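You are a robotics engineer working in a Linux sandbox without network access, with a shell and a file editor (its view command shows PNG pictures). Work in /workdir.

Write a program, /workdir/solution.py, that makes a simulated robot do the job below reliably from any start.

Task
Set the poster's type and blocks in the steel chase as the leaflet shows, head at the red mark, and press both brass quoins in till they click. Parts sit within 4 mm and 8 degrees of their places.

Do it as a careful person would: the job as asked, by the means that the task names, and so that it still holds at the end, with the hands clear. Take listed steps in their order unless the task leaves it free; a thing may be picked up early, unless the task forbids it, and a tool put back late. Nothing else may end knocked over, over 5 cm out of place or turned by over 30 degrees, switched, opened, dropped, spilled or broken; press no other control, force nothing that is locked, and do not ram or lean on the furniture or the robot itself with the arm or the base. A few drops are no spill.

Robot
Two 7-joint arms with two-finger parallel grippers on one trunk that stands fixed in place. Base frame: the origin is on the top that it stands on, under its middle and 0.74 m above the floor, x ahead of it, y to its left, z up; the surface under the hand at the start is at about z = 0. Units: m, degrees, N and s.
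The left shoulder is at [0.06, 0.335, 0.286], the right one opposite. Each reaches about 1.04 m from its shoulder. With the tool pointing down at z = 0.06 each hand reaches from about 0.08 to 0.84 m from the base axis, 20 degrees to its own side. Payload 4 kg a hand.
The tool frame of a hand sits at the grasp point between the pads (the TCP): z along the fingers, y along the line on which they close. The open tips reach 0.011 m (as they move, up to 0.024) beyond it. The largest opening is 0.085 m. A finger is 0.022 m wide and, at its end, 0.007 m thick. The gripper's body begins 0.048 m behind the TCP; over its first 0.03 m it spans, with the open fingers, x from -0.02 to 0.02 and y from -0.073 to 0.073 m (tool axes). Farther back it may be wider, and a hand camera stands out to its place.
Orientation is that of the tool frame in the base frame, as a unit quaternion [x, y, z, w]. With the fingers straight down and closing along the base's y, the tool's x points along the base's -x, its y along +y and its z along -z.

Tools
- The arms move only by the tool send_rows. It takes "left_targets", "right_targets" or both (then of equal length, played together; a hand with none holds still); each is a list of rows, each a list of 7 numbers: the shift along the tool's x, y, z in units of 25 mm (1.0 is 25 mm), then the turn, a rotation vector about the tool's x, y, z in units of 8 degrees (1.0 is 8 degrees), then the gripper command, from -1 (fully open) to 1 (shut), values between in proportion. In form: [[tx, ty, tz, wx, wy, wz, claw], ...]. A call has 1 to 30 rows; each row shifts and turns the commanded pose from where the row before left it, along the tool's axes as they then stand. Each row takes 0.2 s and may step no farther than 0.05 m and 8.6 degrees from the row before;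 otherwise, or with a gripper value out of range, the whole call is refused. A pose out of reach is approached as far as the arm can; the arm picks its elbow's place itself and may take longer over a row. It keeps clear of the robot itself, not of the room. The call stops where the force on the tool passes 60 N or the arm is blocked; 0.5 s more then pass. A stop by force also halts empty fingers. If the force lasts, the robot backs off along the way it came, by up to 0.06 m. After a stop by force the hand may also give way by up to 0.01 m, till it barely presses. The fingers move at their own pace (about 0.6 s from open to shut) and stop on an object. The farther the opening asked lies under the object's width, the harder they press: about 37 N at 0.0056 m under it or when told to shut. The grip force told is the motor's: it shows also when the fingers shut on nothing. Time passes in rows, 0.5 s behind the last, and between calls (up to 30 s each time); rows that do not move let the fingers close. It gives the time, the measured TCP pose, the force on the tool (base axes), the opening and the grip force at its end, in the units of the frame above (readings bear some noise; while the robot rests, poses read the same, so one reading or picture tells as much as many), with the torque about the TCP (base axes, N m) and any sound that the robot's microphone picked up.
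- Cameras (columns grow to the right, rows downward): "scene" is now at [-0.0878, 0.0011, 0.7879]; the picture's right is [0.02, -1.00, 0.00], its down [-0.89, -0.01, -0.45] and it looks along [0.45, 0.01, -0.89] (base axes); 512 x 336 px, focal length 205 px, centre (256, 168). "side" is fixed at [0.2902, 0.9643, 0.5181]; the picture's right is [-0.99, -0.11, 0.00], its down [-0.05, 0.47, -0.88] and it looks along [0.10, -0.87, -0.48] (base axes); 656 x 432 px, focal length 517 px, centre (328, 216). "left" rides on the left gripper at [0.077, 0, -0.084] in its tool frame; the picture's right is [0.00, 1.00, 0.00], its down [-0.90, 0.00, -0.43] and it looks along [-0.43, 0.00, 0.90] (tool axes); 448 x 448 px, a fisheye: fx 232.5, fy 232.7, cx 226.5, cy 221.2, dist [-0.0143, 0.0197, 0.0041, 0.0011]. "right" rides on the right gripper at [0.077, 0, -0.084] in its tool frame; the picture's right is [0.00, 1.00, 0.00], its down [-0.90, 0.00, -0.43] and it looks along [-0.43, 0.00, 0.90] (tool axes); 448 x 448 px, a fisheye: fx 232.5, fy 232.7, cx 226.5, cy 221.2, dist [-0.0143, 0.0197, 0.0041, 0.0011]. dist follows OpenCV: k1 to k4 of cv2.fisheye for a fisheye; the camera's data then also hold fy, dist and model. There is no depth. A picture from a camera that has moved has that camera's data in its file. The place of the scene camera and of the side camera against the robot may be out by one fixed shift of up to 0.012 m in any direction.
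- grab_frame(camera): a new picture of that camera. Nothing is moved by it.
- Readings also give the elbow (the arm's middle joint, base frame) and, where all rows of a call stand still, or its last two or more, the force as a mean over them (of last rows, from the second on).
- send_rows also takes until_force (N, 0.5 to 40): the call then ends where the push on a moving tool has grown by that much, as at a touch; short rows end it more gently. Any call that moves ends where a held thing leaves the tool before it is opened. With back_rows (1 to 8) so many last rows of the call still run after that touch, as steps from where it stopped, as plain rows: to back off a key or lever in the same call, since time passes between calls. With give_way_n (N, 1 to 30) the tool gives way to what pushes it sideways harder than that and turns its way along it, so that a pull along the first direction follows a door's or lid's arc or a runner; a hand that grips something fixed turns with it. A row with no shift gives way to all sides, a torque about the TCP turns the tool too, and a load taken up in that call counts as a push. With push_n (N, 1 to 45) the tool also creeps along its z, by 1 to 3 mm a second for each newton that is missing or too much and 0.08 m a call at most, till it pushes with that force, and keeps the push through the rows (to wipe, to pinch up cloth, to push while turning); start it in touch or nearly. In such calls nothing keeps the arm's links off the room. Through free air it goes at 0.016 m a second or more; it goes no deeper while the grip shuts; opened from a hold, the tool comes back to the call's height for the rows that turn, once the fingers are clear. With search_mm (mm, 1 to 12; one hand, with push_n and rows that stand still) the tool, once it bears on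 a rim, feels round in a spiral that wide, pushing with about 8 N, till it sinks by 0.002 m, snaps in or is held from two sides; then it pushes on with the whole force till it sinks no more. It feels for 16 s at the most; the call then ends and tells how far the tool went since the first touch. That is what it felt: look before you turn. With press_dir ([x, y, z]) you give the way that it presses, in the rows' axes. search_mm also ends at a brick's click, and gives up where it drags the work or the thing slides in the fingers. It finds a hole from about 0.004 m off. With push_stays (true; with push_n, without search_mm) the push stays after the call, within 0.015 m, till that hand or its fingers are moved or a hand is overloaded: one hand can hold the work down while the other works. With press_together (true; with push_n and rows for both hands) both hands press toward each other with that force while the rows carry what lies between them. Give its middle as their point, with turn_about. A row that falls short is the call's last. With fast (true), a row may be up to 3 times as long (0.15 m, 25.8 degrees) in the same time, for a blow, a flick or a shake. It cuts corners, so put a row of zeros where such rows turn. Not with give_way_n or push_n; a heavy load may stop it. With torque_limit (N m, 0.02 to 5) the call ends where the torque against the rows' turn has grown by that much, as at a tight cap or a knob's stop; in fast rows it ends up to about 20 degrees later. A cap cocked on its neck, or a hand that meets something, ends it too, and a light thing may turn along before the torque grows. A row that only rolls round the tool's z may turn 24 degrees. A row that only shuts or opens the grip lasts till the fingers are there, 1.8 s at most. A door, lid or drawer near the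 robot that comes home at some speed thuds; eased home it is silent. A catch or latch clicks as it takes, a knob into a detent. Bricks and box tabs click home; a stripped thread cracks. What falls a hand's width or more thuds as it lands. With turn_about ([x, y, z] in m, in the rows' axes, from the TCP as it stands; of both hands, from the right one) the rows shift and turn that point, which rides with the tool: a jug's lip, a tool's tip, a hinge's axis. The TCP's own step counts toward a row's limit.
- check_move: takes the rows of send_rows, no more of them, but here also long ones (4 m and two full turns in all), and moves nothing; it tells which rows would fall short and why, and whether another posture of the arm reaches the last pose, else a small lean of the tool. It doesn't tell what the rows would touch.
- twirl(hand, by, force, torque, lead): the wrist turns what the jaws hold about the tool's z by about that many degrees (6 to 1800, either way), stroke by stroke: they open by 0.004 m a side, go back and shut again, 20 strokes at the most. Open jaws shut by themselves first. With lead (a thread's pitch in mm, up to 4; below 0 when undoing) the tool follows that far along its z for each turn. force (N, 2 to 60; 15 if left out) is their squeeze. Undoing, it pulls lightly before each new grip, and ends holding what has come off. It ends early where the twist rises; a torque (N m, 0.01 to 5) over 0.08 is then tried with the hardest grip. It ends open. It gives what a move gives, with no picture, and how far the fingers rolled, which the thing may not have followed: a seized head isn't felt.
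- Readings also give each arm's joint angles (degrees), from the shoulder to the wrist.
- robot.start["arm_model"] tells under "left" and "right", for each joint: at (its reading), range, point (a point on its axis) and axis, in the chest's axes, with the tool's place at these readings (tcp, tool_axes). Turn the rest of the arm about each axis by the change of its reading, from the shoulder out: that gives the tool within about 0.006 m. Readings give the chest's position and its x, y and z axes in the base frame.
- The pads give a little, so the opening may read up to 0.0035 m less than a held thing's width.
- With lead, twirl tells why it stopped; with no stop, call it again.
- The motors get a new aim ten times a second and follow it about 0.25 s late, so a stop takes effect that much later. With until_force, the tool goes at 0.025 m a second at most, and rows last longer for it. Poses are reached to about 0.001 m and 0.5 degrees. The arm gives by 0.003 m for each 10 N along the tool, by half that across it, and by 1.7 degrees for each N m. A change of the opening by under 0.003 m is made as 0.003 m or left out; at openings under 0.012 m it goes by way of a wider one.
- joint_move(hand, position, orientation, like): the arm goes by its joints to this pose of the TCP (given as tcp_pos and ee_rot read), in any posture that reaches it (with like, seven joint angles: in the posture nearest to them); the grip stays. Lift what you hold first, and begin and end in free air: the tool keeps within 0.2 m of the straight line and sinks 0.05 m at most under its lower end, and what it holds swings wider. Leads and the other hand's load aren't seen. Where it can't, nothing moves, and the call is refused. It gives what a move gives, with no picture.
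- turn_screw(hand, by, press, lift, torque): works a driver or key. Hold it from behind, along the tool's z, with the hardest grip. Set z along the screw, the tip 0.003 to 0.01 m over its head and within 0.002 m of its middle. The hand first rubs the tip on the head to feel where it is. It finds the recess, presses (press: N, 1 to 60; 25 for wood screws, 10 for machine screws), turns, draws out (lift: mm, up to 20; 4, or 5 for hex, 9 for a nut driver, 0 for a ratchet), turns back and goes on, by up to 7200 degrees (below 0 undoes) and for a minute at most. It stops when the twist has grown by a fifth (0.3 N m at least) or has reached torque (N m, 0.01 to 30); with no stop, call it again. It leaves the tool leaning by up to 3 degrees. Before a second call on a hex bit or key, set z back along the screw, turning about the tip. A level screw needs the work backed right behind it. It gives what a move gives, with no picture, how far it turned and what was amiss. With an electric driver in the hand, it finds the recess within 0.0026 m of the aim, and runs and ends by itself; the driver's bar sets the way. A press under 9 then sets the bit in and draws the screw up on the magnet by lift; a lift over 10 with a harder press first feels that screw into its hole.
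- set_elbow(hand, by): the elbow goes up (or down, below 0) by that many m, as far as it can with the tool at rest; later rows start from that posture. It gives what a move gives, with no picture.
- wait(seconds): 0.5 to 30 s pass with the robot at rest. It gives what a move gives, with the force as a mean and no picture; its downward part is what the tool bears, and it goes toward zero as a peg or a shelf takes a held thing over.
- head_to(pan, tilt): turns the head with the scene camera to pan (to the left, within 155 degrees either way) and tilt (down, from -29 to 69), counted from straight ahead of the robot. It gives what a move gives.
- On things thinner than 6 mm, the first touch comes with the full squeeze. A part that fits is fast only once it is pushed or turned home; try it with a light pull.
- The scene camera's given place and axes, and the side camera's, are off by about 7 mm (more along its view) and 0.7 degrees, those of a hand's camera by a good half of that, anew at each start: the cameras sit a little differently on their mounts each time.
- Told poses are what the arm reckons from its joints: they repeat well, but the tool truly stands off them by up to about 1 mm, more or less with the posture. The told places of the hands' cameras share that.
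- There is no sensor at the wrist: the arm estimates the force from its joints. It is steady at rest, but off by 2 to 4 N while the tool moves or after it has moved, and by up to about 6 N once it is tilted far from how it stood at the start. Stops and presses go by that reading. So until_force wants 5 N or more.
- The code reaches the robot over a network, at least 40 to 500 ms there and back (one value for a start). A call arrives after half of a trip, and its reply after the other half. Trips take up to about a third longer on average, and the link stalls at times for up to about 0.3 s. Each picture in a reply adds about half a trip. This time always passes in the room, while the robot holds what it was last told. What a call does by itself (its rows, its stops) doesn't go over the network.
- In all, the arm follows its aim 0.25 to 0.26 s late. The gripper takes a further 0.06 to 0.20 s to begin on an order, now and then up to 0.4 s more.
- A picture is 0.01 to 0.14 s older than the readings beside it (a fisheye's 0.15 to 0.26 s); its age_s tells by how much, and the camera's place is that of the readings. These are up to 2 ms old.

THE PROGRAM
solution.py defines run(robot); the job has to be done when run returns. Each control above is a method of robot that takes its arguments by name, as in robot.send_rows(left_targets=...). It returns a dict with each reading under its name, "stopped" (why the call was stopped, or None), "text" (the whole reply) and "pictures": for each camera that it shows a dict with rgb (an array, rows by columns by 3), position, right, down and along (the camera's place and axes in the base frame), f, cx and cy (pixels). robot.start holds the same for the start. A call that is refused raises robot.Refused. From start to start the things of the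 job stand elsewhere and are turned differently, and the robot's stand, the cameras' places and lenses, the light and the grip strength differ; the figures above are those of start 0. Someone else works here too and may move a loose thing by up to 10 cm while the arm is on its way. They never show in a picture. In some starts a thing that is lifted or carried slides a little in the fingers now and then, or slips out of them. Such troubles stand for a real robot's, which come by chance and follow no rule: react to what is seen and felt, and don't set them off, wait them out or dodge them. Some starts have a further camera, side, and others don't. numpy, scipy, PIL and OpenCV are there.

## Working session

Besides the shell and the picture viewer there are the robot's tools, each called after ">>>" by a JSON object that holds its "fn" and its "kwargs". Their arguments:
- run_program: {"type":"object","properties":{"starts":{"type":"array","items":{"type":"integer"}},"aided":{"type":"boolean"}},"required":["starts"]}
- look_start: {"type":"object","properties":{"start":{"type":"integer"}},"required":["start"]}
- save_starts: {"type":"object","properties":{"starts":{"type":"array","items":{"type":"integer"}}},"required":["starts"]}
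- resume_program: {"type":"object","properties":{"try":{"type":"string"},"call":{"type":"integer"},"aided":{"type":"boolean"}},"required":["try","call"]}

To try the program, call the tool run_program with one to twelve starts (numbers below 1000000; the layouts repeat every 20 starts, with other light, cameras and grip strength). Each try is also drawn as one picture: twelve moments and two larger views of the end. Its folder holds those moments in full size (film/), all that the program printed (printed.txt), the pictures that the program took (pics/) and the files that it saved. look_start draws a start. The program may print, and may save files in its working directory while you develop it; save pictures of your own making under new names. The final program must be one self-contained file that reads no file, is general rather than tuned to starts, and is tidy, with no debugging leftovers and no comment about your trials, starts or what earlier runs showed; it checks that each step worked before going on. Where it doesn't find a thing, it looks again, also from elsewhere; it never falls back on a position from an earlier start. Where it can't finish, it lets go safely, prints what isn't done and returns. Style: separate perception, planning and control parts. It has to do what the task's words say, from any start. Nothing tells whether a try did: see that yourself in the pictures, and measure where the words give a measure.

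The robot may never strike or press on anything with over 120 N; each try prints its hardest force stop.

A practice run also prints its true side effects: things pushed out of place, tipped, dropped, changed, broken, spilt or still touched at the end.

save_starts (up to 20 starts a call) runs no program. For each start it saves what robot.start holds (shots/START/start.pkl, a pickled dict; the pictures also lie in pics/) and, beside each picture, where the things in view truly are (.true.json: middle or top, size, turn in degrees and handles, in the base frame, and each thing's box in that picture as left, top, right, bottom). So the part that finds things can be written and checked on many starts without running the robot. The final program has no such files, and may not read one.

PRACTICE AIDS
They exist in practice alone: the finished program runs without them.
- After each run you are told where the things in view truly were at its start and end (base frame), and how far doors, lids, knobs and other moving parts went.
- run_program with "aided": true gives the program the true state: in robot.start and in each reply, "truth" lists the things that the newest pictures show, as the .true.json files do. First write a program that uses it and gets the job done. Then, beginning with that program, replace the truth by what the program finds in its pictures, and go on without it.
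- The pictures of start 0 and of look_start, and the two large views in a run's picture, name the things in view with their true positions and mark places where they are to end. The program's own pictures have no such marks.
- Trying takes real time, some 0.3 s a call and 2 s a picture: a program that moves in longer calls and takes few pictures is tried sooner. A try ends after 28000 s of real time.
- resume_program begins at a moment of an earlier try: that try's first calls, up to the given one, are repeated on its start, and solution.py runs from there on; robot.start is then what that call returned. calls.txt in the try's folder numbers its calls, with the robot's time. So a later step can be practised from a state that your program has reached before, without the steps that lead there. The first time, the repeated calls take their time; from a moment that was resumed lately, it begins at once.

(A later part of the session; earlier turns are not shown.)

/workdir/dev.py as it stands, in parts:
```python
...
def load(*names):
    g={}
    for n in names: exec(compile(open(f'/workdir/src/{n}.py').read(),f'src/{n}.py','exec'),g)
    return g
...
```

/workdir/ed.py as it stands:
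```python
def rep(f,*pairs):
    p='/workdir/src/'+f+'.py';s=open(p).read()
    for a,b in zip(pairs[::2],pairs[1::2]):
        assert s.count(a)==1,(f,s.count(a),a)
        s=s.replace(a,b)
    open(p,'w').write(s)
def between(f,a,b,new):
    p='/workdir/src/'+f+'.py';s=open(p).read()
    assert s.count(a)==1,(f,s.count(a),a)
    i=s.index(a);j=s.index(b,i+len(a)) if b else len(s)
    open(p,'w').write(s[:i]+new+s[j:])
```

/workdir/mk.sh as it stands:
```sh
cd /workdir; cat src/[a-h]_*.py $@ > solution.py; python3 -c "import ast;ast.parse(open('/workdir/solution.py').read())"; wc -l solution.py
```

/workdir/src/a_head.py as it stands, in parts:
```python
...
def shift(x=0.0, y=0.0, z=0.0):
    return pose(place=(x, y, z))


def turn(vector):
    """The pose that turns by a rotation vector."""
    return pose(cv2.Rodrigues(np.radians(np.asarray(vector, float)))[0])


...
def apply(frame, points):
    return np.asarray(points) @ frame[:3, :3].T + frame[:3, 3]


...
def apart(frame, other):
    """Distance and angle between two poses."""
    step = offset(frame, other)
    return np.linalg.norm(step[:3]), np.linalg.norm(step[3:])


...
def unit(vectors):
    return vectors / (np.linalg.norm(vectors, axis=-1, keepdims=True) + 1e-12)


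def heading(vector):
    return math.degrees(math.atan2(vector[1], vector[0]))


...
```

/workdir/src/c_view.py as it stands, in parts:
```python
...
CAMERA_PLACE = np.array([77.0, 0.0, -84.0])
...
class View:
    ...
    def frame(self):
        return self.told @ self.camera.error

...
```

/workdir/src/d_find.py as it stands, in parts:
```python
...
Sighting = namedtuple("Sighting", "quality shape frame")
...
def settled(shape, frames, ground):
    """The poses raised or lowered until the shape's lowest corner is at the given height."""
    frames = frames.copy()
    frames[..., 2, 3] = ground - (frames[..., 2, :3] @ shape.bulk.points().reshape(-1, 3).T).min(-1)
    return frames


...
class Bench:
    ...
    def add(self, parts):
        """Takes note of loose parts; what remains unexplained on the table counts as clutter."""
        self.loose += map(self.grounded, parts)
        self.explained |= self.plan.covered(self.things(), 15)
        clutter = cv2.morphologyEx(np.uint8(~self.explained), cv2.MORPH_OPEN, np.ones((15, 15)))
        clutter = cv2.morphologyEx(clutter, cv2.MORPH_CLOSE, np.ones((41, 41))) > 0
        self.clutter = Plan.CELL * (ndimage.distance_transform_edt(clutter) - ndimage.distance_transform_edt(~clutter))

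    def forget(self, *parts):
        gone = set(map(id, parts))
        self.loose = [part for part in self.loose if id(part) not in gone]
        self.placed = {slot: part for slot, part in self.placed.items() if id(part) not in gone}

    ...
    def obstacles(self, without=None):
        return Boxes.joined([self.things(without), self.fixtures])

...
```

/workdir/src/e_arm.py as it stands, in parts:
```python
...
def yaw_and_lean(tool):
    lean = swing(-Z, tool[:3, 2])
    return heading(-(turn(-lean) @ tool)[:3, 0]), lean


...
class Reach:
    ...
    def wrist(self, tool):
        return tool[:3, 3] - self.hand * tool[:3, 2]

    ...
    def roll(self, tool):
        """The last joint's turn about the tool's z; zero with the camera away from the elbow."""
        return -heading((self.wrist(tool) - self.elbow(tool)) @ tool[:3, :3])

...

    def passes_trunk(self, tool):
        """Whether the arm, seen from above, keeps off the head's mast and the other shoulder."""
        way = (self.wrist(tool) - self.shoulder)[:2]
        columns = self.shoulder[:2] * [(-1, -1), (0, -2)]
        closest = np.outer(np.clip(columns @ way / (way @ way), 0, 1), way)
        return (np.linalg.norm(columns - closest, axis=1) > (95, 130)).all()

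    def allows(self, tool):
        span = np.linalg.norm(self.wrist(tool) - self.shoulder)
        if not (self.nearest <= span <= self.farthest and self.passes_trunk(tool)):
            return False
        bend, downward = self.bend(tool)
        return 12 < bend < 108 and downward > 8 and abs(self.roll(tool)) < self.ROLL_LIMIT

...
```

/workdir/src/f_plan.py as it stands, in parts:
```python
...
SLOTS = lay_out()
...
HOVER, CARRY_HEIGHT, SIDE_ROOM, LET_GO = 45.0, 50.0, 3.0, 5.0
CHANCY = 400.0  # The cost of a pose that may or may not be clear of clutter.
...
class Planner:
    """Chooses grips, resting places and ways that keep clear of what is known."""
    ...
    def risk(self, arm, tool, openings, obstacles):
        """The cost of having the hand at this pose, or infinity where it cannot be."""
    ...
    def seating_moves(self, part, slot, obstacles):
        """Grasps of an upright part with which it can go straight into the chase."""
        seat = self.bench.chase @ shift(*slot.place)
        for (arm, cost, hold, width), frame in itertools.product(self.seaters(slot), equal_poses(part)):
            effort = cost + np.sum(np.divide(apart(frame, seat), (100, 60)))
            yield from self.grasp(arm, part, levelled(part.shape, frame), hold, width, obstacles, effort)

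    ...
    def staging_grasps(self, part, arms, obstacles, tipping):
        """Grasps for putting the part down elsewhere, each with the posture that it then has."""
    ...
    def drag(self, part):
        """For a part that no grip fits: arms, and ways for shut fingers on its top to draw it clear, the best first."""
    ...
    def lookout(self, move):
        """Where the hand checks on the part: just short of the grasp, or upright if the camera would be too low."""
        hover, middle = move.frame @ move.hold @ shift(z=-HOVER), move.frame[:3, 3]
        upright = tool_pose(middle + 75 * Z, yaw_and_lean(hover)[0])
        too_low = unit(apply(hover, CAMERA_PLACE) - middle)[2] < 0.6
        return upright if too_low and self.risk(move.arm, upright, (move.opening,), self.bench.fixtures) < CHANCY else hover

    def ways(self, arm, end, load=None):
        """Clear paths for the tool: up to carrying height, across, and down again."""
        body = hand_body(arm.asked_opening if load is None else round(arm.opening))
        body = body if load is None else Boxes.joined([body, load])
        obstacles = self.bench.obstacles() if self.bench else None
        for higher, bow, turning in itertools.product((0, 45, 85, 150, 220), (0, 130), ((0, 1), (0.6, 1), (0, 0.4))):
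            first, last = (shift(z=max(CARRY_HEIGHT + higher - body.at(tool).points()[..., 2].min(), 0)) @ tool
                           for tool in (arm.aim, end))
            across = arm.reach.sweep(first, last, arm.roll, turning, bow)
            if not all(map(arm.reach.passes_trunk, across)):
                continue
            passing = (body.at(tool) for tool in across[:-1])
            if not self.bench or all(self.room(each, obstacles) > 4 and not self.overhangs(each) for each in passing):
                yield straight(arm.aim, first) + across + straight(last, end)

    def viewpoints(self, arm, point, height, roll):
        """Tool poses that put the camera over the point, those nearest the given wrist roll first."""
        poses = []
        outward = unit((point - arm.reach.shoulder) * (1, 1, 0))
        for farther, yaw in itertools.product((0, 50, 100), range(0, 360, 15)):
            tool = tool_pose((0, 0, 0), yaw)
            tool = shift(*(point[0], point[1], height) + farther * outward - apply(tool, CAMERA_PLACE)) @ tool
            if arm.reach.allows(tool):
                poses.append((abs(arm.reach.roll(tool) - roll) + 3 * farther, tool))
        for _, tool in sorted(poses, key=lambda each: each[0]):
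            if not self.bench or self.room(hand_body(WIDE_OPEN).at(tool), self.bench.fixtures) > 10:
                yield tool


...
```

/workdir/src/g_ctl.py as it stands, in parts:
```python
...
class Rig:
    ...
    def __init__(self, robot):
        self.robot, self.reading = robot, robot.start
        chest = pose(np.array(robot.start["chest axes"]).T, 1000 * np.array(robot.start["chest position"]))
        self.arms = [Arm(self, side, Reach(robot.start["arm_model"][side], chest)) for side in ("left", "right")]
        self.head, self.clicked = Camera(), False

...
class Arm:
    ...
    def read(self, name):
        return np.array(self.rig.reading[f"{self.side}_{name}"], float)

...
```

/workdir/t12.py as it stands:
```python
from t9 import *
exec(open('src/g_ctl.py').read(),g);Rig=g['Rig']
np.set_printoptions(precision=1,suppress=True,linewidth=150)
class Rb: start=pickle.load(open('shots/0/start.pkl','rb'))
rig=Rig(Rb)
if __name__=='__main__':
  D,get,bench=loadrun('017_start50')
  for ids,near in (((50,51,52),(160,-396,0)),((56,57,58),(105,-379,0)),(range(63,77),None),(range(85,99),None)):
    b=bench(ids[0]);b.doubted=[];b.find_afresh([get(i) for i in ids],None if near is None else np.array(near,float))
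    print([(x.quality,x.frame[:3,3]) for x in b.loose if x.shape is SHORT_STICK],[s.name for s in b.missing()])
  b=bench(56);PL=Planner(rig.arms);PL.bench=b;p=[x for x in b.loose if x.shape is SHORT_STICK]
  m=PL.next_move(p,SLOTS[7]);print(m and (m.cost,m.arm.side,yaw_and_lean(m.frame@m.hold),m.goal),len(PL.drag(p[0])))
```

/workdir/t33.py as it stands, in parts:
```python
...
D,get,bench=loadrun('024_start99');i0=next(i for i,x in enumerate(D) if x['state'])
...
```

View /tmp/side.png

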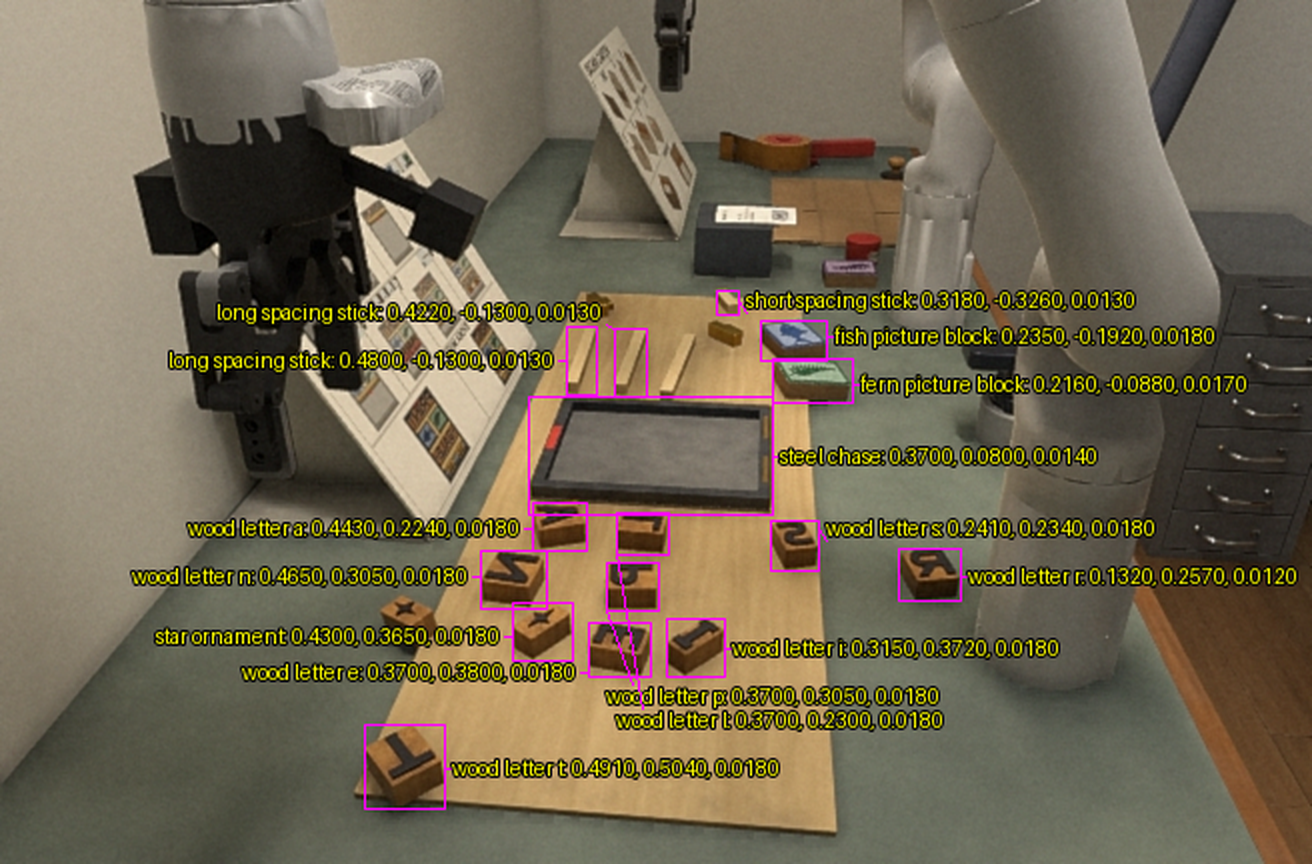

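```bash
cd /workdir && cat > t34.py <<'E'
from t33 import *
b=bench(i0);all_=list(b.loose);b.clutter[:]=-300;b.add=lambda ps,b=b:b.loose.extend(ps)
for si,x,y,yaw in ((2,2,242,243),(3,25.5,249.7,-78),(14,12.5,210.3,-70),(3,33.7,258.6,103),(2,7.7,275.6,90),(14,9.8,139.1,12)):
    slot=SLOTS[si];b.loose=list(all_);b.forget(next(p for p in b.loose if p.shape is slot.shape))
    b.add([Sighting(1,slot.shape,settled(slot.shape,shift(x,y)@turn(yaw*Z),0))]);p=b.loose[-1]
    PL=Planner(rig.arms);PL.bench=b;print(slot.shape.name,x,y)
    for a in rig.arms: a.aim=a.rest
    gs=[m for m,_ in PL.staging_grasps(p,rig.arms,b.obstacles(p),False)]+list(PL.seating_moves(p,slot,b.obstacles(p)))
    for m in sorted(gs,key=lambda m:m.cost):
        t=m.frame@m.hold;lo=PL.lookout(m);m.arm.asked_opening=m.opening
        print('  ',round(m.cost),m.arm.side,round(np.linalg.norm(yaw_and_lean(t)[1])),m.arm.reach.wrist(t),'roll',round(m.arm.reach.roll(t)),'up',apart(lo,t)[1]>1,len(list(PL.ways(m.arm,lo))),len(list(PL.ways(m.arm,t@shift(z=-HOVER)))))
    for a in rig.arms: a.asked_opening=0
    print('   drag',[(a.side[0],*a.reach.wrist(s)[:2].round().astype(int).tolist(),len(list(PL.ways(a,s@shift(z=-15))))) for a,s,w in PL.drag(p)[:10]])
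E
python3 t34.py
```

```text
letter I 2 242
   18 right 42 [201.1 140.6 257.7] roll 43 up False 30 30
   22 right 42 [201.1 140.6 262.1] roll 44 up False 30 30
   drag [('l', -178, 177, 0), ('l', -145, 119, 0), ('l', 98, 76, 6), ('l', -231, 327, 0), ('l', 192, 83, 6), ('l', -246, 242, 0), ('l', 126, 27, 9), ('l', -231, 157, 0), ('l', -188, 83, 0), ('r', -231, 157, 0)]
letter R 25.5 249.7
   7 left 42 [-192.3  203.4  256.8] roll -2 up False 0 0
   10 left 42 [-192.3  203.4  261.3] roll -2 up False 0 0
   drag [('l', -121, 127, 0), ('l', -154, 184, 0), ('l', 215, 90, 8), ('l', -222, 250, 0), ('l', -208, 335, 0), ('l', 149, 35, 9), ('l', -208, 165, 0), ('l', -164, 90, 0), ('l', 259, 165, 6), ('r', -208, 165, 0)]
letter S 12.5 210.3
   6 left 30 [-144.2  153.3  297.7] roll 1 up False 1 1
   7 left 42 [-197.1  134.   257.3] roll 1 up False 0 0
   9 right 42 [-197.1  134.   257.3] roll -43 up False 0 0
   10 left 30 [-144.2  153.3  302.7] roll 2 up False 1 1
   10 left 42 [-197.1  134.   261.8] roll 2 up False 0 0
   12 right 42 [-197.1  134.   261.8] roll -43 up False 0 0
   16 right 42 [-197.1  134.   257.3] roll 137 up False 0 0
   19 right 42 [-197.1  134.   261.8] roll 137 up False 0 0
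   drag [('r', 120, 171, 12), ('l', -167, 145, 1), ('l', -134, 87, 0), ('l', -179, 210, 0), ('l', 159, 87, 15), ('r', 204, 210, 9), ('r', 192, 145, 25), ('l', -221, 295, 0), ('l', 246, 125, 15), ('l', 202, 51, 15)]
letter R 33.7 258.6
   7 left 42 [-183.3  208.5  256.8] roll -3 up False 0 0
   12 left 42 [-183.3  208.5  261.3] roll -2 up False 0 0
   drag [('l', -113, 136, 0), ('l', 224, 99, 8), ('l', -214, 259, 0), ('l', 158, 44, 9), ('l', -199, 174, 0), ('l', -156, 99, 0), ('l', 267, 174, 6), ('r', -199, 174, 0), ('l', -199, 343, 0), ('r', 267, 174, 21)]
letter I 7.7 275.6
   7 left 42 [-215.7  275.6  257.7] roll -2 up False 0 0
   10 left 42 [-215.7  275.6  262.1] roll -1 up False 0 0
   drag [('l', -139, 153, 0), ('l', -172, 210, 0), ('l', -88, 110, 0), ('l', -240, 276, 0), ('l', -225, 360, 0), ('l', -225, 191, 0), ('l', 132, 61, 0), ('l', -182, 116, 0), ('l', -116, 61, 0), ('r', -225, 191, 0)]
letter S 9.8 139.1
   6 left 30 [-152.7  104.6  296.7] roll 8 up False 0 0
   6 right 30 [172.3 173.6 296.7] roll 42 up False 25 25
   7 left 42 [-207.6   92.9  256.4] roll 6 up False 0 0
   8 right 42 [-207.6   92.9  256.4] roll -34 up False 0 0
   9 right 42 [227.2 185.3 256.4] roll 35 up False 27 27
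   10 right 30 [172.3 173.6 301.7] roll 42 up False 25 25
   11 left 30 [-152.7  104.6  301.7] roll 8 up False 0 0
   11 left 42 [-207.6   92.9  260.9] roll 6 up False 0 0
   12 right 42 [227.2 185.3 260.9] roll 35 up False 27 27
   12 right 42 [-207.6   92.9  260.9] roll -35 up False 0 0
   13 right 30 [172.3 173.6 296.7] roll -138 up False 15 15
   17 right 42 [-207.6   92.9  256.4] roll 146 up False 0 0
   17 right 30 [172.3 173.6 301.7] roll -138 up False 15 15
   17 right 42 [227.2 185.3 256.4] roll -145 up False 27 27
   20 right 42 [227.2 185.3 260.9] roll -145 up False 27 27
   21 right 42 [-207.6   92.9  260.9] roll 145 up False 0 0
   drag [('r', 124, 139, 15), ('r', 117, 178, 15), ('r', 117, 100, 15), ('r', 124, 139, 15), ('r', 117, 100, 10), ('r', 117, 178, 15), ('l', 190, 74, 15), ('l', -182, 139, 0), ('r', 201, 139, 20), ('r', 190, 205, 25)]
```

```bash
cd /workdir && python3 - <<'E'
from ed import *
between('e_arm', '    def passes_trunk(self, tool):', '    def allows(self, tool):', '''    def faces_front(self, tool):
        """Whether the arm keeps ahead of the head's mast on one side and of its own back on the other."""
        return -84 < heading(self.wrist(tool) - self.shoulder) * np.sign(self.shoulder[1]) < 150

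''')
rep('e_arm','self.passes_trunk(tool)','self.faces_front(tool)')
rep('f_plan', '''            if not all(map(arm.reach.passes_trunk, across)):
                continue
''','',
'''        too_low = unit(apply(hover, CAMERA_PLACE) - middle)[2] < 0.6
        return upright if too_low and self.risk(move.arm, upright, (move.opening,), self.bench.fixtures) < CHANCY else hover''',
'''        if unit(apply(hover, CAMERA_PLACE) - middle)[2] > 0.6:
            return hover
        return upright if self.risk(move.arm, upright, (move.opening,), self.bench.fixtures) < CHANCY else hover''',
'''        poses = []
        outward = unit((point - arm.reach.shoulder) * (1, 1, 0))
''','''        eye, poses = np.array([max(point[0], arm.reach.shoulder[0]), point[1], height]), []
        outward = unit((eye - arm.reach.shoulder) * (1, 1, 0))
''',
'shift(*(point[0], point[1], height) + farther * outward','shift(*eye + farther * outward',
'"""Tool poses that put the camera over the point, those','"""Tool poses that put the camera over or near the point, those')
E
sed -n '/def strain/,/def effort/p' src/e_arm.py
(timeout 550 python3 t33.py 1 140 > /tmp/a1.txt 2>&1 &) ; timeout 550 python3 t33.py 2 140; sleep 15; cat /tmp/a1.txt
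```

```text
    def strain(self, point):
        """A cost for working at a point that is awkwardly near or far."""
        return (max(abs(level_distance(point, self.shoulder) - 400) - 50, 0) / 30) ** 2

    def faces_front(self, tool):
        """Whether the arm keeps ahead of the head's mast on one side and of its own back on the other."""
        return -84 < heading(self.wrist(tool) - self.shoulder) * np.sign(self.shoulder[1]) < 150

    def allows(self, tool):
        span = np.linalg.norm(self.wrist(tool) - self.shoulder)
        if not (self.nearest <= span <= self.farthest and self.faces_front(tool)):
            return False
        bend, downward = self.bend(tool)
        return 12 < bend < 108 and downward > 8 and abs(self.roll(tool)) < self.ROLL_LIMIT

    def effort(self, tool):
True DR letter R [ 20.  243.6] 170 gap 27
True DDL letter S [-4.8 76.7] 82 gap 5
True DDDR letter R [ 25.5 249.7] -78 gap 16
True DDR letter S [ 12.5 210.3] -70 gap 51
True DL letter S [ 88.1 257.9] 177 gap 9
True DDL letter S [-13.9 143.8] -29 gap 62
True DL letter R [ 41.  105.1] -29 gap 33
True DL letter I [ 63.7 261. ] 76 gap 13
Counter({(True, False): 132, (True, True): 8}) 108.11239337921143
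True DR letter S [ 27.3 233.8] -7 gap 35
True DL letter S [ 94.9 259.4] -29 gap 12
True DDL letter S [ 16.7 103.6] 164 gap 25
True DDDDR letter R [ 33.7 258.6] 103 gap 8
False dddddddddddddd letter I [  7.7 275.6] 90 gap 11
True DR letter S [ -8.2 129.2] 126 gap 41
True DL letter I [  1.5 211.7] -153 gap 60
True DDL letter I [ 28.8 262.7] -168 gap 7
Counter({(True, False): 132, (True, True): 7, (False, True): 1}) 104.19440722465515
```

```bash
cd /workdir && sh mk.sh src/z_dev.py && cat lg.sh && timeout 500 python3 t14.py 5 6 2>&1 | tail -20
```

```text
2173 solution.py
for d in /workdir/runs/$1*; do echo "== $(basename $d) $(grep -c SEATED $d/log.txt) seated, $(grep -c PICK $d/log.txt) picks: $(tail -2 $d/printed.txt | tr '\n' ' ' | cut -c1-150)"; grep -E "SETBACK|LOST|CAUGHT|NOROOM|NOPUSH|DRAG|EVERYWHERE|REROUTED|UNTWIST|blocked|PROOF [1-9]|Error|check |push [1-9]|thud" $d/log.txt | grep -v "recheck.*(0\|recheck.*(1" | cut -c1-${3:-110} | head -${2:-12}; done
start55 chancy0 letter T [367.4 551.2  10. ] [0. 0. 1.] gap 40 False
022_start83 FULL chancy0 quoin [ 313.  -369.7   12.9] [-0.2  1.   0. ]
Counter({('full', 0): 221, 0: 62, ('full', 1): 44, ('full', 2): 19, 1: 14, 2: 13, 'chancy0': 1, ('full', 'chancy0'): 1}) 162.9014585018158
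```

>>> {"fn": "run_program", "kwargs": {"starts": [139,159,179,154,152,155]}}

```text
start 139: the program ran to its end; ended at 1085 s after 621 calls; force stops 0; side effects: none; picture: runs/029_start139/film.png
truly, at the start (base frame, m): steel chase middle [0.37, 0.03, 0.014], turned -90.0 degrees; wood letter p middle [0.392, 0.24, 0.018], turned 13.0 degrees; wood letter r middle [0.309, 0.263, 0.018], turned -30.0 degrees; wood letter i middle [0.067, 0.212, 0.012], turned 151.0 degrees; wood letter n middle [0.465, 0.255, 0.018], turned -97.0 degrees; wood letter t middle [0.468, 0.46, 0.018], turned 39.0 degrees; long spacing stick middle [0.48, -0.18, 0.013], turned -89.0 degrees; fern picture block middle [0.289, -0.124, 0.018], turned -57.0 degrees; short spacing stick middle [0.211, -0.34, 0.011], turned -57.0 degrees; fish picture block middle [0.222, -0.253, 0.018], turned 98.0 degrees; long spacing stick middle [0.422, -0.18, 0.013], turned -92.0 degrees; star ornament middle [0.455, 0.353, 0.018], turned -57.0 degrees; wood letter s middle [0.297, 0.199, 0.018], turned -110.0 degrees; wood letter a middle [0.475, 0.183, 0.018], turned -71.0 degrees; wood letter l middle [0.388, 0.178, 0.018], turned 156.0 degrees; wood letter e middle [0.393, 0.369, 0.018], turned 26.0 degrees
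truly, at the end (base frame, m): steel chase middle [0.37, 0.03, 0.014], turned -90.0 degrees; wood letter p middle [0.448, -0.033, 0.022], turned -90.0 degrees; wood letter r middle [0.448, 0.002, 0.022], turned -90.0 degrees; wood letter i middle [0.448, 0.029, 0.022], turned -90.0 degrees; wood letter n middle [0.448, 0.058, 0.022], turned -90.0 degrees; wood letter t middle [0.449, 0.094, 0.022], turned -90.0 degrees; long spacing stick middle [0.299, 0.03, 0.017], turned -90.0 degrees; fern picture block middle [0.387, -0.014, 0.022], turned -90.0 degrees; short spacing stick middle [0.387, 0.031, 0.017], turned -90.0 degrees; fish picture block middle [0.388, 0.074, 0.022], turned -90.0 degrees; long spacing stick middle [0.353, 0.03, 0.017], turned -90.0 degrees; star ornament middle [0.327, 0.1, 0.022], turned -90.0 degrees; wood letter s middle [0.326, -0.013, 0.022], turned -90.0 degrees; wood letter a middle [0.326, 0.02, 0.022], turned -90.0 degrees; wood letter l middle [0.326, 0.051, 0.022], turned -90.0 degrees; wood letter e middle [0.326, 0.076, 0.022], turned -90.0 degrees
Trying the letter L again: stopped in row 6 (right hand): the held thing left the tool
The forme is set and both quoins have clicked.

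start 159: the program ran to its end; ended at 1027 s after 596 calls; force stops 0; side effects: none; picture: runs/029_start159/film.png
truly, at the start (base frame, m): steel chase middle [0.37, 0.03, 0.014], turned -90.0 degrees; wood letter p middle [0.392, 0.24, 0.018], turned 13.0 degrees; wood letter r middle [0.309, 0.263, 0.018], turned -30.0 degrees; wood letter i middle [0.067, 0.212, 0.012], turned 151.0 degrees; wood letter n middle [0.465, 0.255, 0.018], turned -97.0 degrees; wood letter t middle [0.468, 0.46, 0.018], turned 39.0 degrees; long spacing stick middle [0.48, -0.18, 0.013], turned -89.0 degrees; fern picture block middle [0.289, -0.124, 0.018], turned -57.0 degrees; short spacing stick middle [0.211, -0.34, 0.011], turned -57.0 degrees; fish picture block middle [0.222, -0.253, 0.018], turned 98.0 degrees; long spacing stick middle [0.422, -0.18, 0.013], turned -92.0 degrees; star ornament middle [0.455, 0.353, 0.018], turned -57.0 degrees; wood letter s middle [0.297, 0.199, 0.018], turned -110.0 degrees; wood letter a middle [0.475, 0.183, 0.018], turned -71.0 degrees; wood letter l middle [0.388, 0.178, 0.018], turned 156.0 degrees; wood letter e middle [0.393, 0.369, 0.018], turned 26.0 degrees
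truly, at the end (base frame, m): steel chase middle [0.37, 0.03, 0.014], turned -90.0 degrees; wood letter p middle [0.449, -0.033, 0.022], turned -90.0 degrees; wood letter r middle [0.448, 0.001, 0.022], turned -90.0 degrees; wood letter i middle [0.448, 0.028, 0.022], turned -90.0 degrees; wood letter n middle [0.448, 0.057, 0.022], turned -90.0 degrees; wood letter t middle [0.448, 0.094, 0.022], turned -90.0 degrees; long spacing stick middle [0.299, 0.03, 0.017], turned -90.0 degrees; fern picture block middle [0.387, -0.014, 0.022], turned -90.0 degrees; short spacing stick middle [0.387, 0.03, 0.017], turned -90.0 degrees; fish picture block middle [0.387, 0.074, 0.022], turned -90.0 degrees; long spacing stick middle [0.353, 0.03, 0.017], turned -90.0 degrees; star ornament middle [0.326, 0.1, 0.022], turned -90.0 degrees; wood letter s middle [0.326, -0.013, 0.022], turned -90.0 degrees; wood letter a middle [0.326, 0.019, 0.022], turned -90.0 degrees; wood letter l middle [0.326, 0.05, 0.022], turned -90.0 degrees; wood letter e middle [0.326, 0.076, 0.022], turned -90.0 degrees
The forme is set and both quoins have clicked.

start 179: the program ran to its end; ended at 905 s after 577 calls; force stops 0; side effects: none; picture: runs/029_start179/film.png
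truly, at the start (base frame, m): steel chase middle [0.37, 0.03, 0.014], turned -90.0 degrees; wood letter p middle [0.392, 0.24, 0.018], turned 13.0 degrees; wood letter r middle [0.309, 0.263, 0.018], turned -30.0 degrees; wood letter i middle [0.067, 0.212, 0.012], turned 151.0 degrees; wood letter n middle [0.465, 0.255, 0.018], turned -97.0 degrees; wood letter t middle [0.468, 0.46, 0.018], turned 39.0 degrees; long spacing stick middle [0.48, -0.18, 0.013], turned -89.0 degrees; fern picture block middle [0.289, -0.124, 0.018], turned -57.0 degrees; short spacing stick middle [0.211, -0.34, 0.011], turned -57.0 degrees; fish picture block middle [0.222, -0.253, 0.018], turned 98.0 degrees; long spacing stick middle [0.422, -0.18, 0.013], turned -92.0 degrees; star ornament middle [0.455, 0.353, 0.018], turned -57.0 degrees; wood letter s middle [0.297, 0.199, 0.018], turned -110.0 degrees; wood letter a middle [0.475, 0.183, 0.018], turned -71.0 degrees; wood letter l middle [0.388, 0.178, 0.018], turned 156.0 degrees; wood letter e middle [0.393, 0.369, 0.018], turned 26.0 degrees
truly, at the end (base frame, m): steel chase middle [0.37, 0.03, 0.014], turned -90.0 degrees; wood letter p middle [0.449, -0.033, 0.022], turned -90.0 degrees; wood letter r middle [0.449, 0.001, 0.022], turned -90.0 degrees; wood letter i middle [0.449, 0.028, 0.022], turned -90.0 degrees; wood letter n middle [0.449, 0.057, 0.022], turned -90.0 degrees; wood letter t middle [0.449, 0.094, 0.022], turned -90.0 degrees; long spacing stick middle [0.3, 0.031, 0.017], turned -90.0 degrees; fern picture block middle [0.388, -0.013, 0.022], turned -90.0 degrees; short spacing stick middle [0.388, 0.031, 0.017], turned -90.0 degrees; fish picture block middle [0.388, 0.074, 0.022], turned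 -90.0 degrees; long spacing stick middle [0.354, 0.031, 0.017], turned -90.0 degrees; star ornament middle [0.326, 0.1, 0.022], turned -90.0 degrees; wood letter s middle [0.327, -0.013, 0.022], turned -90.0 degrees; wood letter a middle [0.327, 0.019, 0.022], turned -90.0 degrees; wood letter l middle [0.327, 0.05, 0.022], turned -90.0 degrees; wood letter e middle [0.326, 0.076, 0.022], turned -90.0 degrees
The forme is set and both quoins have clicked.

start 154: the program ran to its end; ended at 852 s after 590 calls; force stops 0; side effects: none; picture: runs/029_start154/film.png
truly, at the start (base frame, m): steel chase middle [0.32, 0.03, 0.014], turned -90.0 degrees; wood letter p middle [0.37, 0.242, 0.018], turned 5.0 degrees; wood letter r middle [0.259, 0.237, 0.018], turned -50.0 degrees; wood letter i middle [0.186, 0.384, 0.018], turned -9.0 degrees; wood letter n middle [0.446, 0.242, 0.018], turned -179.0 degrees; wood letter t middle [0.446, 0.474, 0.017], turned -32.0 degrees; long spacing stick middle [0.43, -0.18, 0.013], turned -89.0 degrees; fern picture block middle [0.247, -0.164, 0.018], turned -162.0 degrees; short spacing stick middle [0.298, -0.426, 0.011], turned -5.0 degrees; fish picture block middle [0.217, -0.283, 0.018], turned -2.0 degrees; long spacing stick middle [0.372, -0.18, 0.013], turned -92.0 degrees; star ornament middle [0.515, 0.456, 0.012], turned -29.0 degrees; wood letter s middle [0.073, 0.182, 0.012], turned -29.0 degrees; wood letter a middle [0.415, 0.18, 0.018], turned -86.0 degrees; wood letter l middle [0.315, 0.16, 0.018], turned 150.0 degrees; wood letter e middle [0.339, 0.366, 0.018], turned -76.0 degrees
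truly, at the end (base frame, m): steel chase middle [0.32, 0.03, 0.014], turned -90.0 degrees; wood letter p middle [0.398, -0.032, 0.022], turned -90.0 degrees; wood letter r middle [0.398, 0.002, 0.022], turned -90.0 degrees; wood letter i middle [0.398, 0.029, 0.022], turned -90.0 degrees; wood letter n middle [0.398, 0.058, 0.022], turned 90.0 degrees; wood letter t middle [0.398, 0.094, 0.022], turned -90.0 degrees; long spacing stick middle [0.371, 0.031, 0.017], turned -90.0 degrees; fern picture block middle [0.337, -0.014, 0.022], turned -90.0 degrees; short spacing stick middle [0.337, 0.031, 0.017], turned -90.0 degrees; fish picture block middle [0.337, 0.075, 0.022], turned -90.0 degrees; long spacing stick middle [0.249, 0.03, 0.017], turned -90.0 degrees; star ornament middle [0.276, 0.1, 0.022], turned -90.0 degrees; wood letter s middle [0.276, -0.012, 0.022], turned -90.0 degrees; wood letter a middle [0.276, 0.02, 0.022], turned -90.0 degrees; wood letter l middle [0.276, 0.051, 0.022], turned -90.0 degrees; wood letter e middle [0.276, 0.076, 0.022], turned -90.0 degrees
The forme is set and both quoins have clicked.

start 152: the program ran to its end; ended at 1013 s after 670 calls; force stops 0; side effects: none; picture: runs/029_start152/film.png
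truly, at the start (base frame, m): steel chase middle [0.32, -0.07, 0.014], turned -90.0 degrees; wood letter p middle [0.358, 0.144, 0.018], turned 169.0 degrees; wood letter r middle [0.259, 0.146, 0.018], turned -157.0 degrees; wood letter i middle [0.186, 0.243, 0.018], turned 107.0 degrees; wood letter n middle [0.415, 0.155, 0.018], turned -97.0 degrees; wood letter t middle [0.465, 0.314, 0.018], turned 148.0 degrees; long spacing stick middle [0.43, -0.28, 0.013], turned -89.0 degrees; fern picture block middle [0.18, -0.222, 0.018], turned 90.0 degrees; short spacing stick middle [0.313, -0.384, 0.013], turned 98.0 degrees; fish picture block middle [0.199, -0.428, 0.018], turned -127.0 degrees; long spacing stick middle [0.372, -0.28, 0.013], turned -92.0 degrees; star ornament middle [0.326, 0.301, 0.018], turned -101.0 degrees; wood letter s middle [0.093, 0.08, 0.012], turned -113.0 degrees; wood letter a middle [0.397, 0.062, 0.018], turned 179.0 degrees; wood letter l middle [0.32, 0.08, 0.018], turned -93.0 degrees; wood letter e middle [0.359, 0.225, 0.018], turned 171.0 degrees
truly, at the end (base frame, m): steel chase middle [0.321, -0.069, 0.014], turned -90.0 degrees; wood letter p middle [0.4, -0.132, 0.022], turned -90.0 degrees; wood letter r middle [0.4, -0.098, 0.022], turned -90.0 degrees; wood letter i middle [0.4, -0.071, 0.022], turned -90.0 degrees; wood letter n middle [0.4, -0.042, 0.022], turned -90.0 degrees; wood letter t middle [0.4, -0.006, 0.022], turned -90.0 degrees; long spacing stick middle [0.373, -0.069, 0.017], turned -90.0 degrees; fern picture block middle [0.339, -0.112, 0.022], turned -90.0 degrees; short spacing stick middle [0.339, -0.069, 0.017], turned 90.0 degrees; fish picture block middle [0.338, -0.025, 0.022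], turned -90.0 degrees; long spacing stick middle [0.25, -0.069, 0.017], turned -90.0 degrees; star ornament middle [0.277, 0.0, 0.022], turned -90.0 degrees; wood letter s middle [0.277, -0.112, 0.022], turned -90.0 degrees; wood letter a middle [0.278, -0.08, 0.022], turned -90.0 degrees; wood letter l middle [0.277, -0.049, 0.022], turned -90.0 degrees; wood letter e middle [0.277, -0.024, 0.022], turned -90.0 degrees
Trying the fern block again: stopped in row 18 (right hand): the held thing left the tool
Trying the quoin again: stopped in row 2 (right hand): the held thing left the tool
The forme is set and both quoins have clicked.

start 155: the program ran to its end; ended at 983 s after 661 calls; force stops 0; side effects: none; picture: runs/029_start155/film.png
truly, at the start (base frame, m): steel chase middle [0.37, 0.03, 0.014], turned -90.0 degrees; wood letter p middle [0.37, 0.255, 0.018], turned -84.0 degrees; wood letter r middle [0.093, 0.182, 0.012], turned -128.0 degrees; wood letter i middle [0.225, 0.406, 0.018], turned -28.0 degrees; wood letter n middle [0.465, 0.255, 0.018], turned -97.0 degrees; wood letter t middle [0.432, 0.479, 0.016], turned -156.0 degrees; long spacing stick middle [0.507, -0.17, 0.013], turned 78.0 degrees; fern picture block middle [0.23, -0.136, 0.018], turned 129.0 degrees; short spacing stick middle [0.274, -0.412, 0.013], turned 16.0 degrees; fish picture block middle [0.229, -0.231, 0.018], turned 162.0 degrees; long spacing stick middle [0.422, -0.18, 0.013], turned -92.0 degrees; star ornament middle [0.545, 0.439, 0.011], turned -12.0 degrees; wood letter s middle [0.21, 0.196, 0.015], turned -170.0 degrees; wood letter a middle [0.428, 0.201, 0.018], turned 94.0 degrees; wood letter l middle [0.37,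 0.18, 0.018], turned -93.0 degrees; wood letter e middle [0.407, 0.349, 0.018], turned 168.0 degrees
truly, at the end (base frame, m): steel chase middle [0.371, 0.03, 0.014], turned -90.0 degrees; wood letter p middle [0.449, -0.032, 0.022], turned -90.0 degrees; wood letter r middle [0.449, 0.002, 0.022], turned -90.0 degrees; wood letter i middle [0.449, 0.029, 0.022], turned -90.0 degrees; wood letter n middle [0.449, 0.058, 0.022], turned -90.0 degrees; wood letter t middle [0.449, 0.094, 0.022], turned -90.0 degrees; long spacing stick middle [0.422, 0.031, 0.017], turned 90.0 degrees; fern picture block middle [0.388, -0.013, 0.022], turned -90.0 degrees; short spacing stick middle [0.388, 0.031, 0.017], turned -90.0 degrees; fish picture block middle [0.388, 0.074, 0.022], turned -90.0 degrees; long spacing stick middle [0.3, 0.03, 0.017], turned -90.0 degrees; star ornament middle [0.327, -0.037, 0.022], turned 90.0 degrees; wood letter s middle [0.327, -0.013, 0.022], turned 90.0 degrees; wood letter a middle [0.327, 0.02, 0.022], turned -90.0 degrees; wood letter l middle [0.327, 0.05, 0.022], turned -90.0 degrees; wood letter e middle [0.327, 0.076, 0.022], turned -90.0 degrees
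The forme is set and both quoins have clicked.
```

```bash
cd /workdir && sh lg.sh 029 14; awk '/SEATED.*letter N/{f=1} f{print} /SEATED.*letter I/{exit}' runs/029_start139/log.txt | cut -c1-190; grep -h "PICK.*letter I" runs/029_start1[57]9/log.txt;  grep -h "PICK.*letter [SR]" runs/029_start15[245]/log.txt
```

```text
== 029_start139 19 seated, 25 picks: Trying the letter L again: stopped in row 6 (right hand): the held thing left the tool The forme is set and both quoins have clicked. 
14 UNTWIST # 3 [-32.0, 3.0, 2.0, 97.0, 0.0, 80.0, -86.0] [-35.0, 3.0, 0.0, 97.0, 0.0, 80.0, -85.0]
223 REROUTED # 118 inf [491.0, 265.0, 19.0]
687 SETBACK # 386 stopped in row 6 (right hand): the held thing left the tool; the commanded pose is now the
776   push 1 from [1.6, -1.5, 0.0, 0.2, -0.5, -0.4]
880   push 1 from [2.7, -0.3, -0.4, 0.0, 0.1, 0.3]
== 029_start152 19 seated, 27 picks: Trying the quoin again: stopped in row 2 (right hand): the held thing left the tool The forme is set and both quoins have clicked. 
98 UNTWIST # 61 [-37.0, 3.0, -1.0, 97.0, -0.0, 80.0, -84.0] [-35.0, 3.0, 0.0, 97.0, 0.0, 80.0, -85.0]
474 SETBACK # 297 stopped in row 18 (right hand): the held thing left the tool; the commanded pose is now th
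823   push 1 from [0.1, -3.7, -0.7, 0.2, -0.2, 2.6]
849   recheck v 101 quoin ('LOST', [0.0, 0.0])
897 CAUGHT # 589 quoin [0.0, 0.6]
947 REROUTED # 622 65.7 [436.0, -245.0, 14.0]
982 SETBACK # 645 stopped in row 2 (right hand): the held thing left the tool; the commanded pose is now the
== 029_start154 19 seated, 25 picks: The forme is set and both quoins have clicked. 
== 029_start155 19 seated, 29 picks: The forme is set and both quoins have clicked. 
341   push 1 from [0.2, -1.8, -0.4, 0.3, 0.2, -0.5]
== 029_start159 19 seated, 24 picks: The forme is set and both quoins have clicked. 
14 UNTWIST # 3 [-43.0, 3.0, -8.0, 97.0, 0.0, 80.0, -84.0] [-35.0, 3.0, 0.0, 97.0, 0.0, 80.0, -85.0]
205   recheck v 27 letter I ('LOST', [0.63, 0.63])
250 UNTWIST # 126 [-43.0, 3.0, -8.0, 97.0, 0.0, 80.0, -84.0] [-35.0, 3.0, 0.0, 97.0, 0.0, 80.0, -85.0]
880   check left hand would fall short: row 15, 16, 17, 18, 19, 20, 21, 22, 23, 24, 25 (row 15: joint 4 at its
== 029_start179 19 seated, 24 picks: The forme is set and both quoins have clicked. 
206 SEATED # 110 letter N [0.4, 0.0, -0.2, -0.0, 0.5, 0.0] steps 3 cpu 35 MB 348
212   recheck v 27 letter I (0.73, [1.4, -0.9, -0.0, -0.1, -0.3, 0.3])
212 PICK # 113 letter I left cost 28.5 at [66.0, 213.0, 10.0] lean 42.0 roll -10.0 goal [490.0, 263.0, 17.0]
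216   creep [0.2, 0.1, 0.7] F [-2.0, -1.0, -2.0]
218   width -0.1 err [0.4, 0.2, 0.5, 0.1, -0.1, -0.2]
223   inhand v 28 (1.0, [2.7, -0.0, -1.6, 0.0, 18.6, 0.0])
223 REROUTED # 118 inf [491.0, 265.0, 19.0]
226   inhand v 29 (1.0, [-1.2, -0.0, -0.5, 0.0, 0.6, 0.0])
230   creep [0.2, -0.2, -0.1] F [-1.0, 0.0, -1.0]
240   recheck v 30 letter I (0.69, [-7.1, 1.6, -2.3, 0.0, -0.3, 2.1])
240 PICK # 129 letter I left cost 7.1 at [487.0, 258.0, 19.0] lean 19.0 roll -44.0 goal False
245   creep [0.3, -0.1, 0.1] F [0.0, -0.0, -1.0]
247   width -0.1 err [0.1, -0.3, 0.2, 0.2, 0.1, 0.1]
253   inhand v 31 (0.94, [3.2, 0.3, -1.9, -0.2, -19.7, -0.2])
253   chase [370.1, 30.1, 10.3] -89.8 0.99 
259   creep [-0.0, 0.1, 0.3] F [-2.0, -2.0, -1.0]
261   push 0 from [-0.3, -12.1, 0.0, 0.0, 0.1, 0.1]
268   creep [0.1, -0.0, 0.2] F [-1.0, -1.0, -1.0]
275   chase [370.1, 30.3, 10.3] -89.82 0.97 
275   inspect v 33 letter I (0.87, [-0.1, -0.1, -0.3, -0.0, 0.4, 0.3])
275 SEATED # 149 letter I [0.0, -0.0, -0.2, -0.0, 0.4, 0.3] steps 4 cpu 37 MB 351
258 PICK # 131 letter I right cost 33.4 at [68.0, 212.0, 10.0] lean 15.0 roll 131.0 goal [490.0, -321.0, 17.0]
281 PICK # 144 letter I right cost 6.4 at [491.0, -321.0, 16.0] lean 0.0 roll -41.0 goal False
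176 PICK # 111 letter I left cost 28.3 at [66.0, 212.0, 10.0] lean 42.0 roll -24.0 goal [488.0, 263.0, 17.0]
198 PICK # 123 letter I left cost 8.0 at [489.0, 266.0, 16.0] lean 0.0 roll -81.0 goal False
258 PICK # 152 letter R right cost 6.3 at [259.0, 146.0, 16.0] lean 0.0 roll 46.0 goal False
707 PICK # 458 letter S right cost 16.4 at [94.0, 80.0, 10.0] lean 15.0 roll 32.0 goal [204.0, 103.0, 17.0]
722 PICK # 470 letter S right cost 4.5 at [205.0, 105.0, 16.0] lean 0.0 roll 32.0 goal False
229 PICK # 151 letter R right cost 10.1 at [260.0, 237.0, 16.0] lean 0.0 roll -28.0 goal False
608 PICK # 426 letter S right cost 24.7 at [73.0, 182.0, 10.0] lean 15.0 roll 88.0 goal [291.0, -116.0, 17.0]
632 PICK # 440 letter S left cost 7.5 at [292.0, -115.0, 16.0] lean 0.0 roll -44.0 goal False
224 PICK # 148 letter R left cost 26.8 at [94.0, 182.0, 10.0] lean 30.0 roll -17.0 goal [491.0, 260.0, 17.0]
243 PICK # 160 letter R left cost 6.0 at [491.0, 260.0, 16.0] lean 0.0 roll 2.0 goal False
698 PICK # 470 letter S right cost 23.3 at [209.0, 197.0, 13.0] lean 0.0 roll 81.0 goal [342.0, -145.0, 17.0]
723 PICK # 484 letter S left cost 9.2 at [343.0, -145.0, 16.0] lean 0.0 roll -94.0 goal False
```

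```bash
cd /workdir && cat > /tmp/z_res.py <<'E'


_run2 = run
def run(robot):
    s0 = pickle.load(open('/workdir/shots/19/start.pkl', 'rb'))
    for k in ('arm_model', 'chest axes', 'chest position'):
        robot.start.setdefault(k, s0[k])
    del SLOTS[5:]
    _run2(robot)
E
python3 - <<'E'
import pickle
s=pickle.load(open('/workdir/shots/19/start.pkl','rb'))
t=open('/tmp/z_res.py').read().replace("pickle.load(open('/workdir/shots/19/start.pkl', 'rb'))",repr({k:s[k] for k in ('arm_model', 'chest axes', 'chest position')}))
open('/tmp/z_res.py','w').write(t)
E
sh mk.sh src/z_dev.py /tmp/z_res.py
```

```text
2182 solution.py
```

>>> {"fn": "resume_program", "kwargs": {"try": "028_start139", "call": 200}}

```text
start 139: the program ran to its end; ended at 655 s after 160 calls; force stops 0; side effects: none; picture: runs/030_start139/film.png
truly, at the start (base frame, m): steel chase middle [0.37, 0.03, 0.014], turned -90.0 degrees; wood letter p middle [0.392, 0.24, 0.018], turned 13.0 degrees; wood letter r middle [0.309, 0.263, 0.018], turned -30.0 degrees; wood letter i middle [0.067, 0.212, 0.012], turned 151.0 degrees; wood letter n middle [0.465, 0.255, 0.018], turned -97.0 degrees; wood letter t middle [0.468, 0.46, 0.018], turned 39.0 degrees; long spacing stick middle [0.48, -0.18, 0.013], turned -89.0 degrees; fern picture block middle [0.289, -0.124, 0.018], turned -57.0 degrees; short spacing stick middle [0.211, -0.34, 0.011], turned -57.0 degrees; fish picture block middle [0.222, -0.253, 0.018], turned 98.0 degrees; long spacing stick middle [0.422, -0.18, 0.013], turned -92.0 degrees; star ornament middle [0.455, 0.353, 0.018], turned -57.0 degrees; wood letter s middle [0.297, 0.199, 0.018], turned -110.0 degrees; wood letter a middle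 [0.475, 0.183, 0.018], turned -71.0 degrees; wood letter l middle [0.388, 0.178, 0.018], turned 156.0 degrees; wood letter e middle [0.393, 0.369, 0.018], turned 26.0 degrees
truly, at the end (base frame, m): steel chase middle [0.37, 0.03, 0.014], turned -90.0 degrees; wood letter p middle [0.392, 0.24, 0.018], turned 13.0 degrees; wood letter r middle [0.309, 0.263, 0.018], turned -30.0 degrees; wood letter i middle [0.014, 0.236, 0.01], turned -27.0 degrees; wood letter n middle [0.448, 0.057, 0.022], turned -90.0 degrees; wood letter t middle [0.448, 0.094, 0.022], turned -90.0 degrees; long spacing stick middle [0.48, -0.18, 0.013], turned -89.0 degrees; fern picture block middle [0.289, -0.124, 0.018], turned -57.0 degrees; short spacing stick middle [0.211, -0.34, 0.011], turned -57.0 degrees; fish picture block middle [0.222, -0.253, 0.018], turned 98.0 degrees; long spacing stick middle [0.422, -0.18, 0.013], turned -92.0 degrees; star ornament middle [0.455, 0.353, 0.018], turned -57.0 degrees; wood letter s middle [0.297, 0.199, 0.018], turned -110.0 degrees; wood letter a middle [0.475, 0.183, 0.018], turned -71.0 degrees; wood letter l middle [0.388, 0.178, 0.018], turned 156.0 degrees; wood letter e middle [0.393, 0.369, 0.018], turned 26.0 degrees
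Stopped: the letter I would not go in
Not seen in place: letter I, letter R, letter P
```

```bash
cd /workdir && cut -c1-210 runs/030_start139/log.txt | head -70
```

```text
404   elbow 0.038
408 cal [370.4, 29.1, 11.4] [-2.9, -3.2, -15.4, -0.1, 0.0, 0.5] [0.92, 1.0, 0.92]
452   elbow 0.035
456 cal [370.2, 30.4, 10.5] [3.3, -0.7, -3.7, 0.1, -0.1, -0.3] [0.93, 0.93, 0.92]
484 find v 18 19 of 19 [('letter T', 0.75, [448.0, 94.0, 20.0], 1.0), ('letter R', 0.8, [309.0, 263.0, 16.0], 1.0), ('fish block', 0.82, [224.0, -253.0, 17.0], 1.0)]
484 SEATED # 61 letter T [-0.3, 0.1, 0.1, 0.0, 0.0, 0.2] steps 1 cpu 30 MB 289
484 SEATED # 61 letter N [-0.2, -0.0, 0.0, 0.0, 0.0, -0.0] steps 1 cpu 30 MB 289
526 UNTWIST # 67 [-40.0, 3.0, -6.0, 97.0, 0.0, 80.0, -86.0] [-35.0, 3.0, 0.0, 97.0, 0.0, 80.0, -85.0]
537 find v 20 1 of 1 [('letter I', 0.85, [2.0, 242.0, 10.0], 1.0)]
537 DRAG # 71 letter I
563   creep [-0.3, -0.3, -0.7] F [-2.0, -1.0, 3.0]
570   press 7 [34.6, 219.1, 37.2] F [-1.0, 0.0, 0.0] False
581   elbow 0.107
643 SETBACK # 155 the letter I would not go in
```

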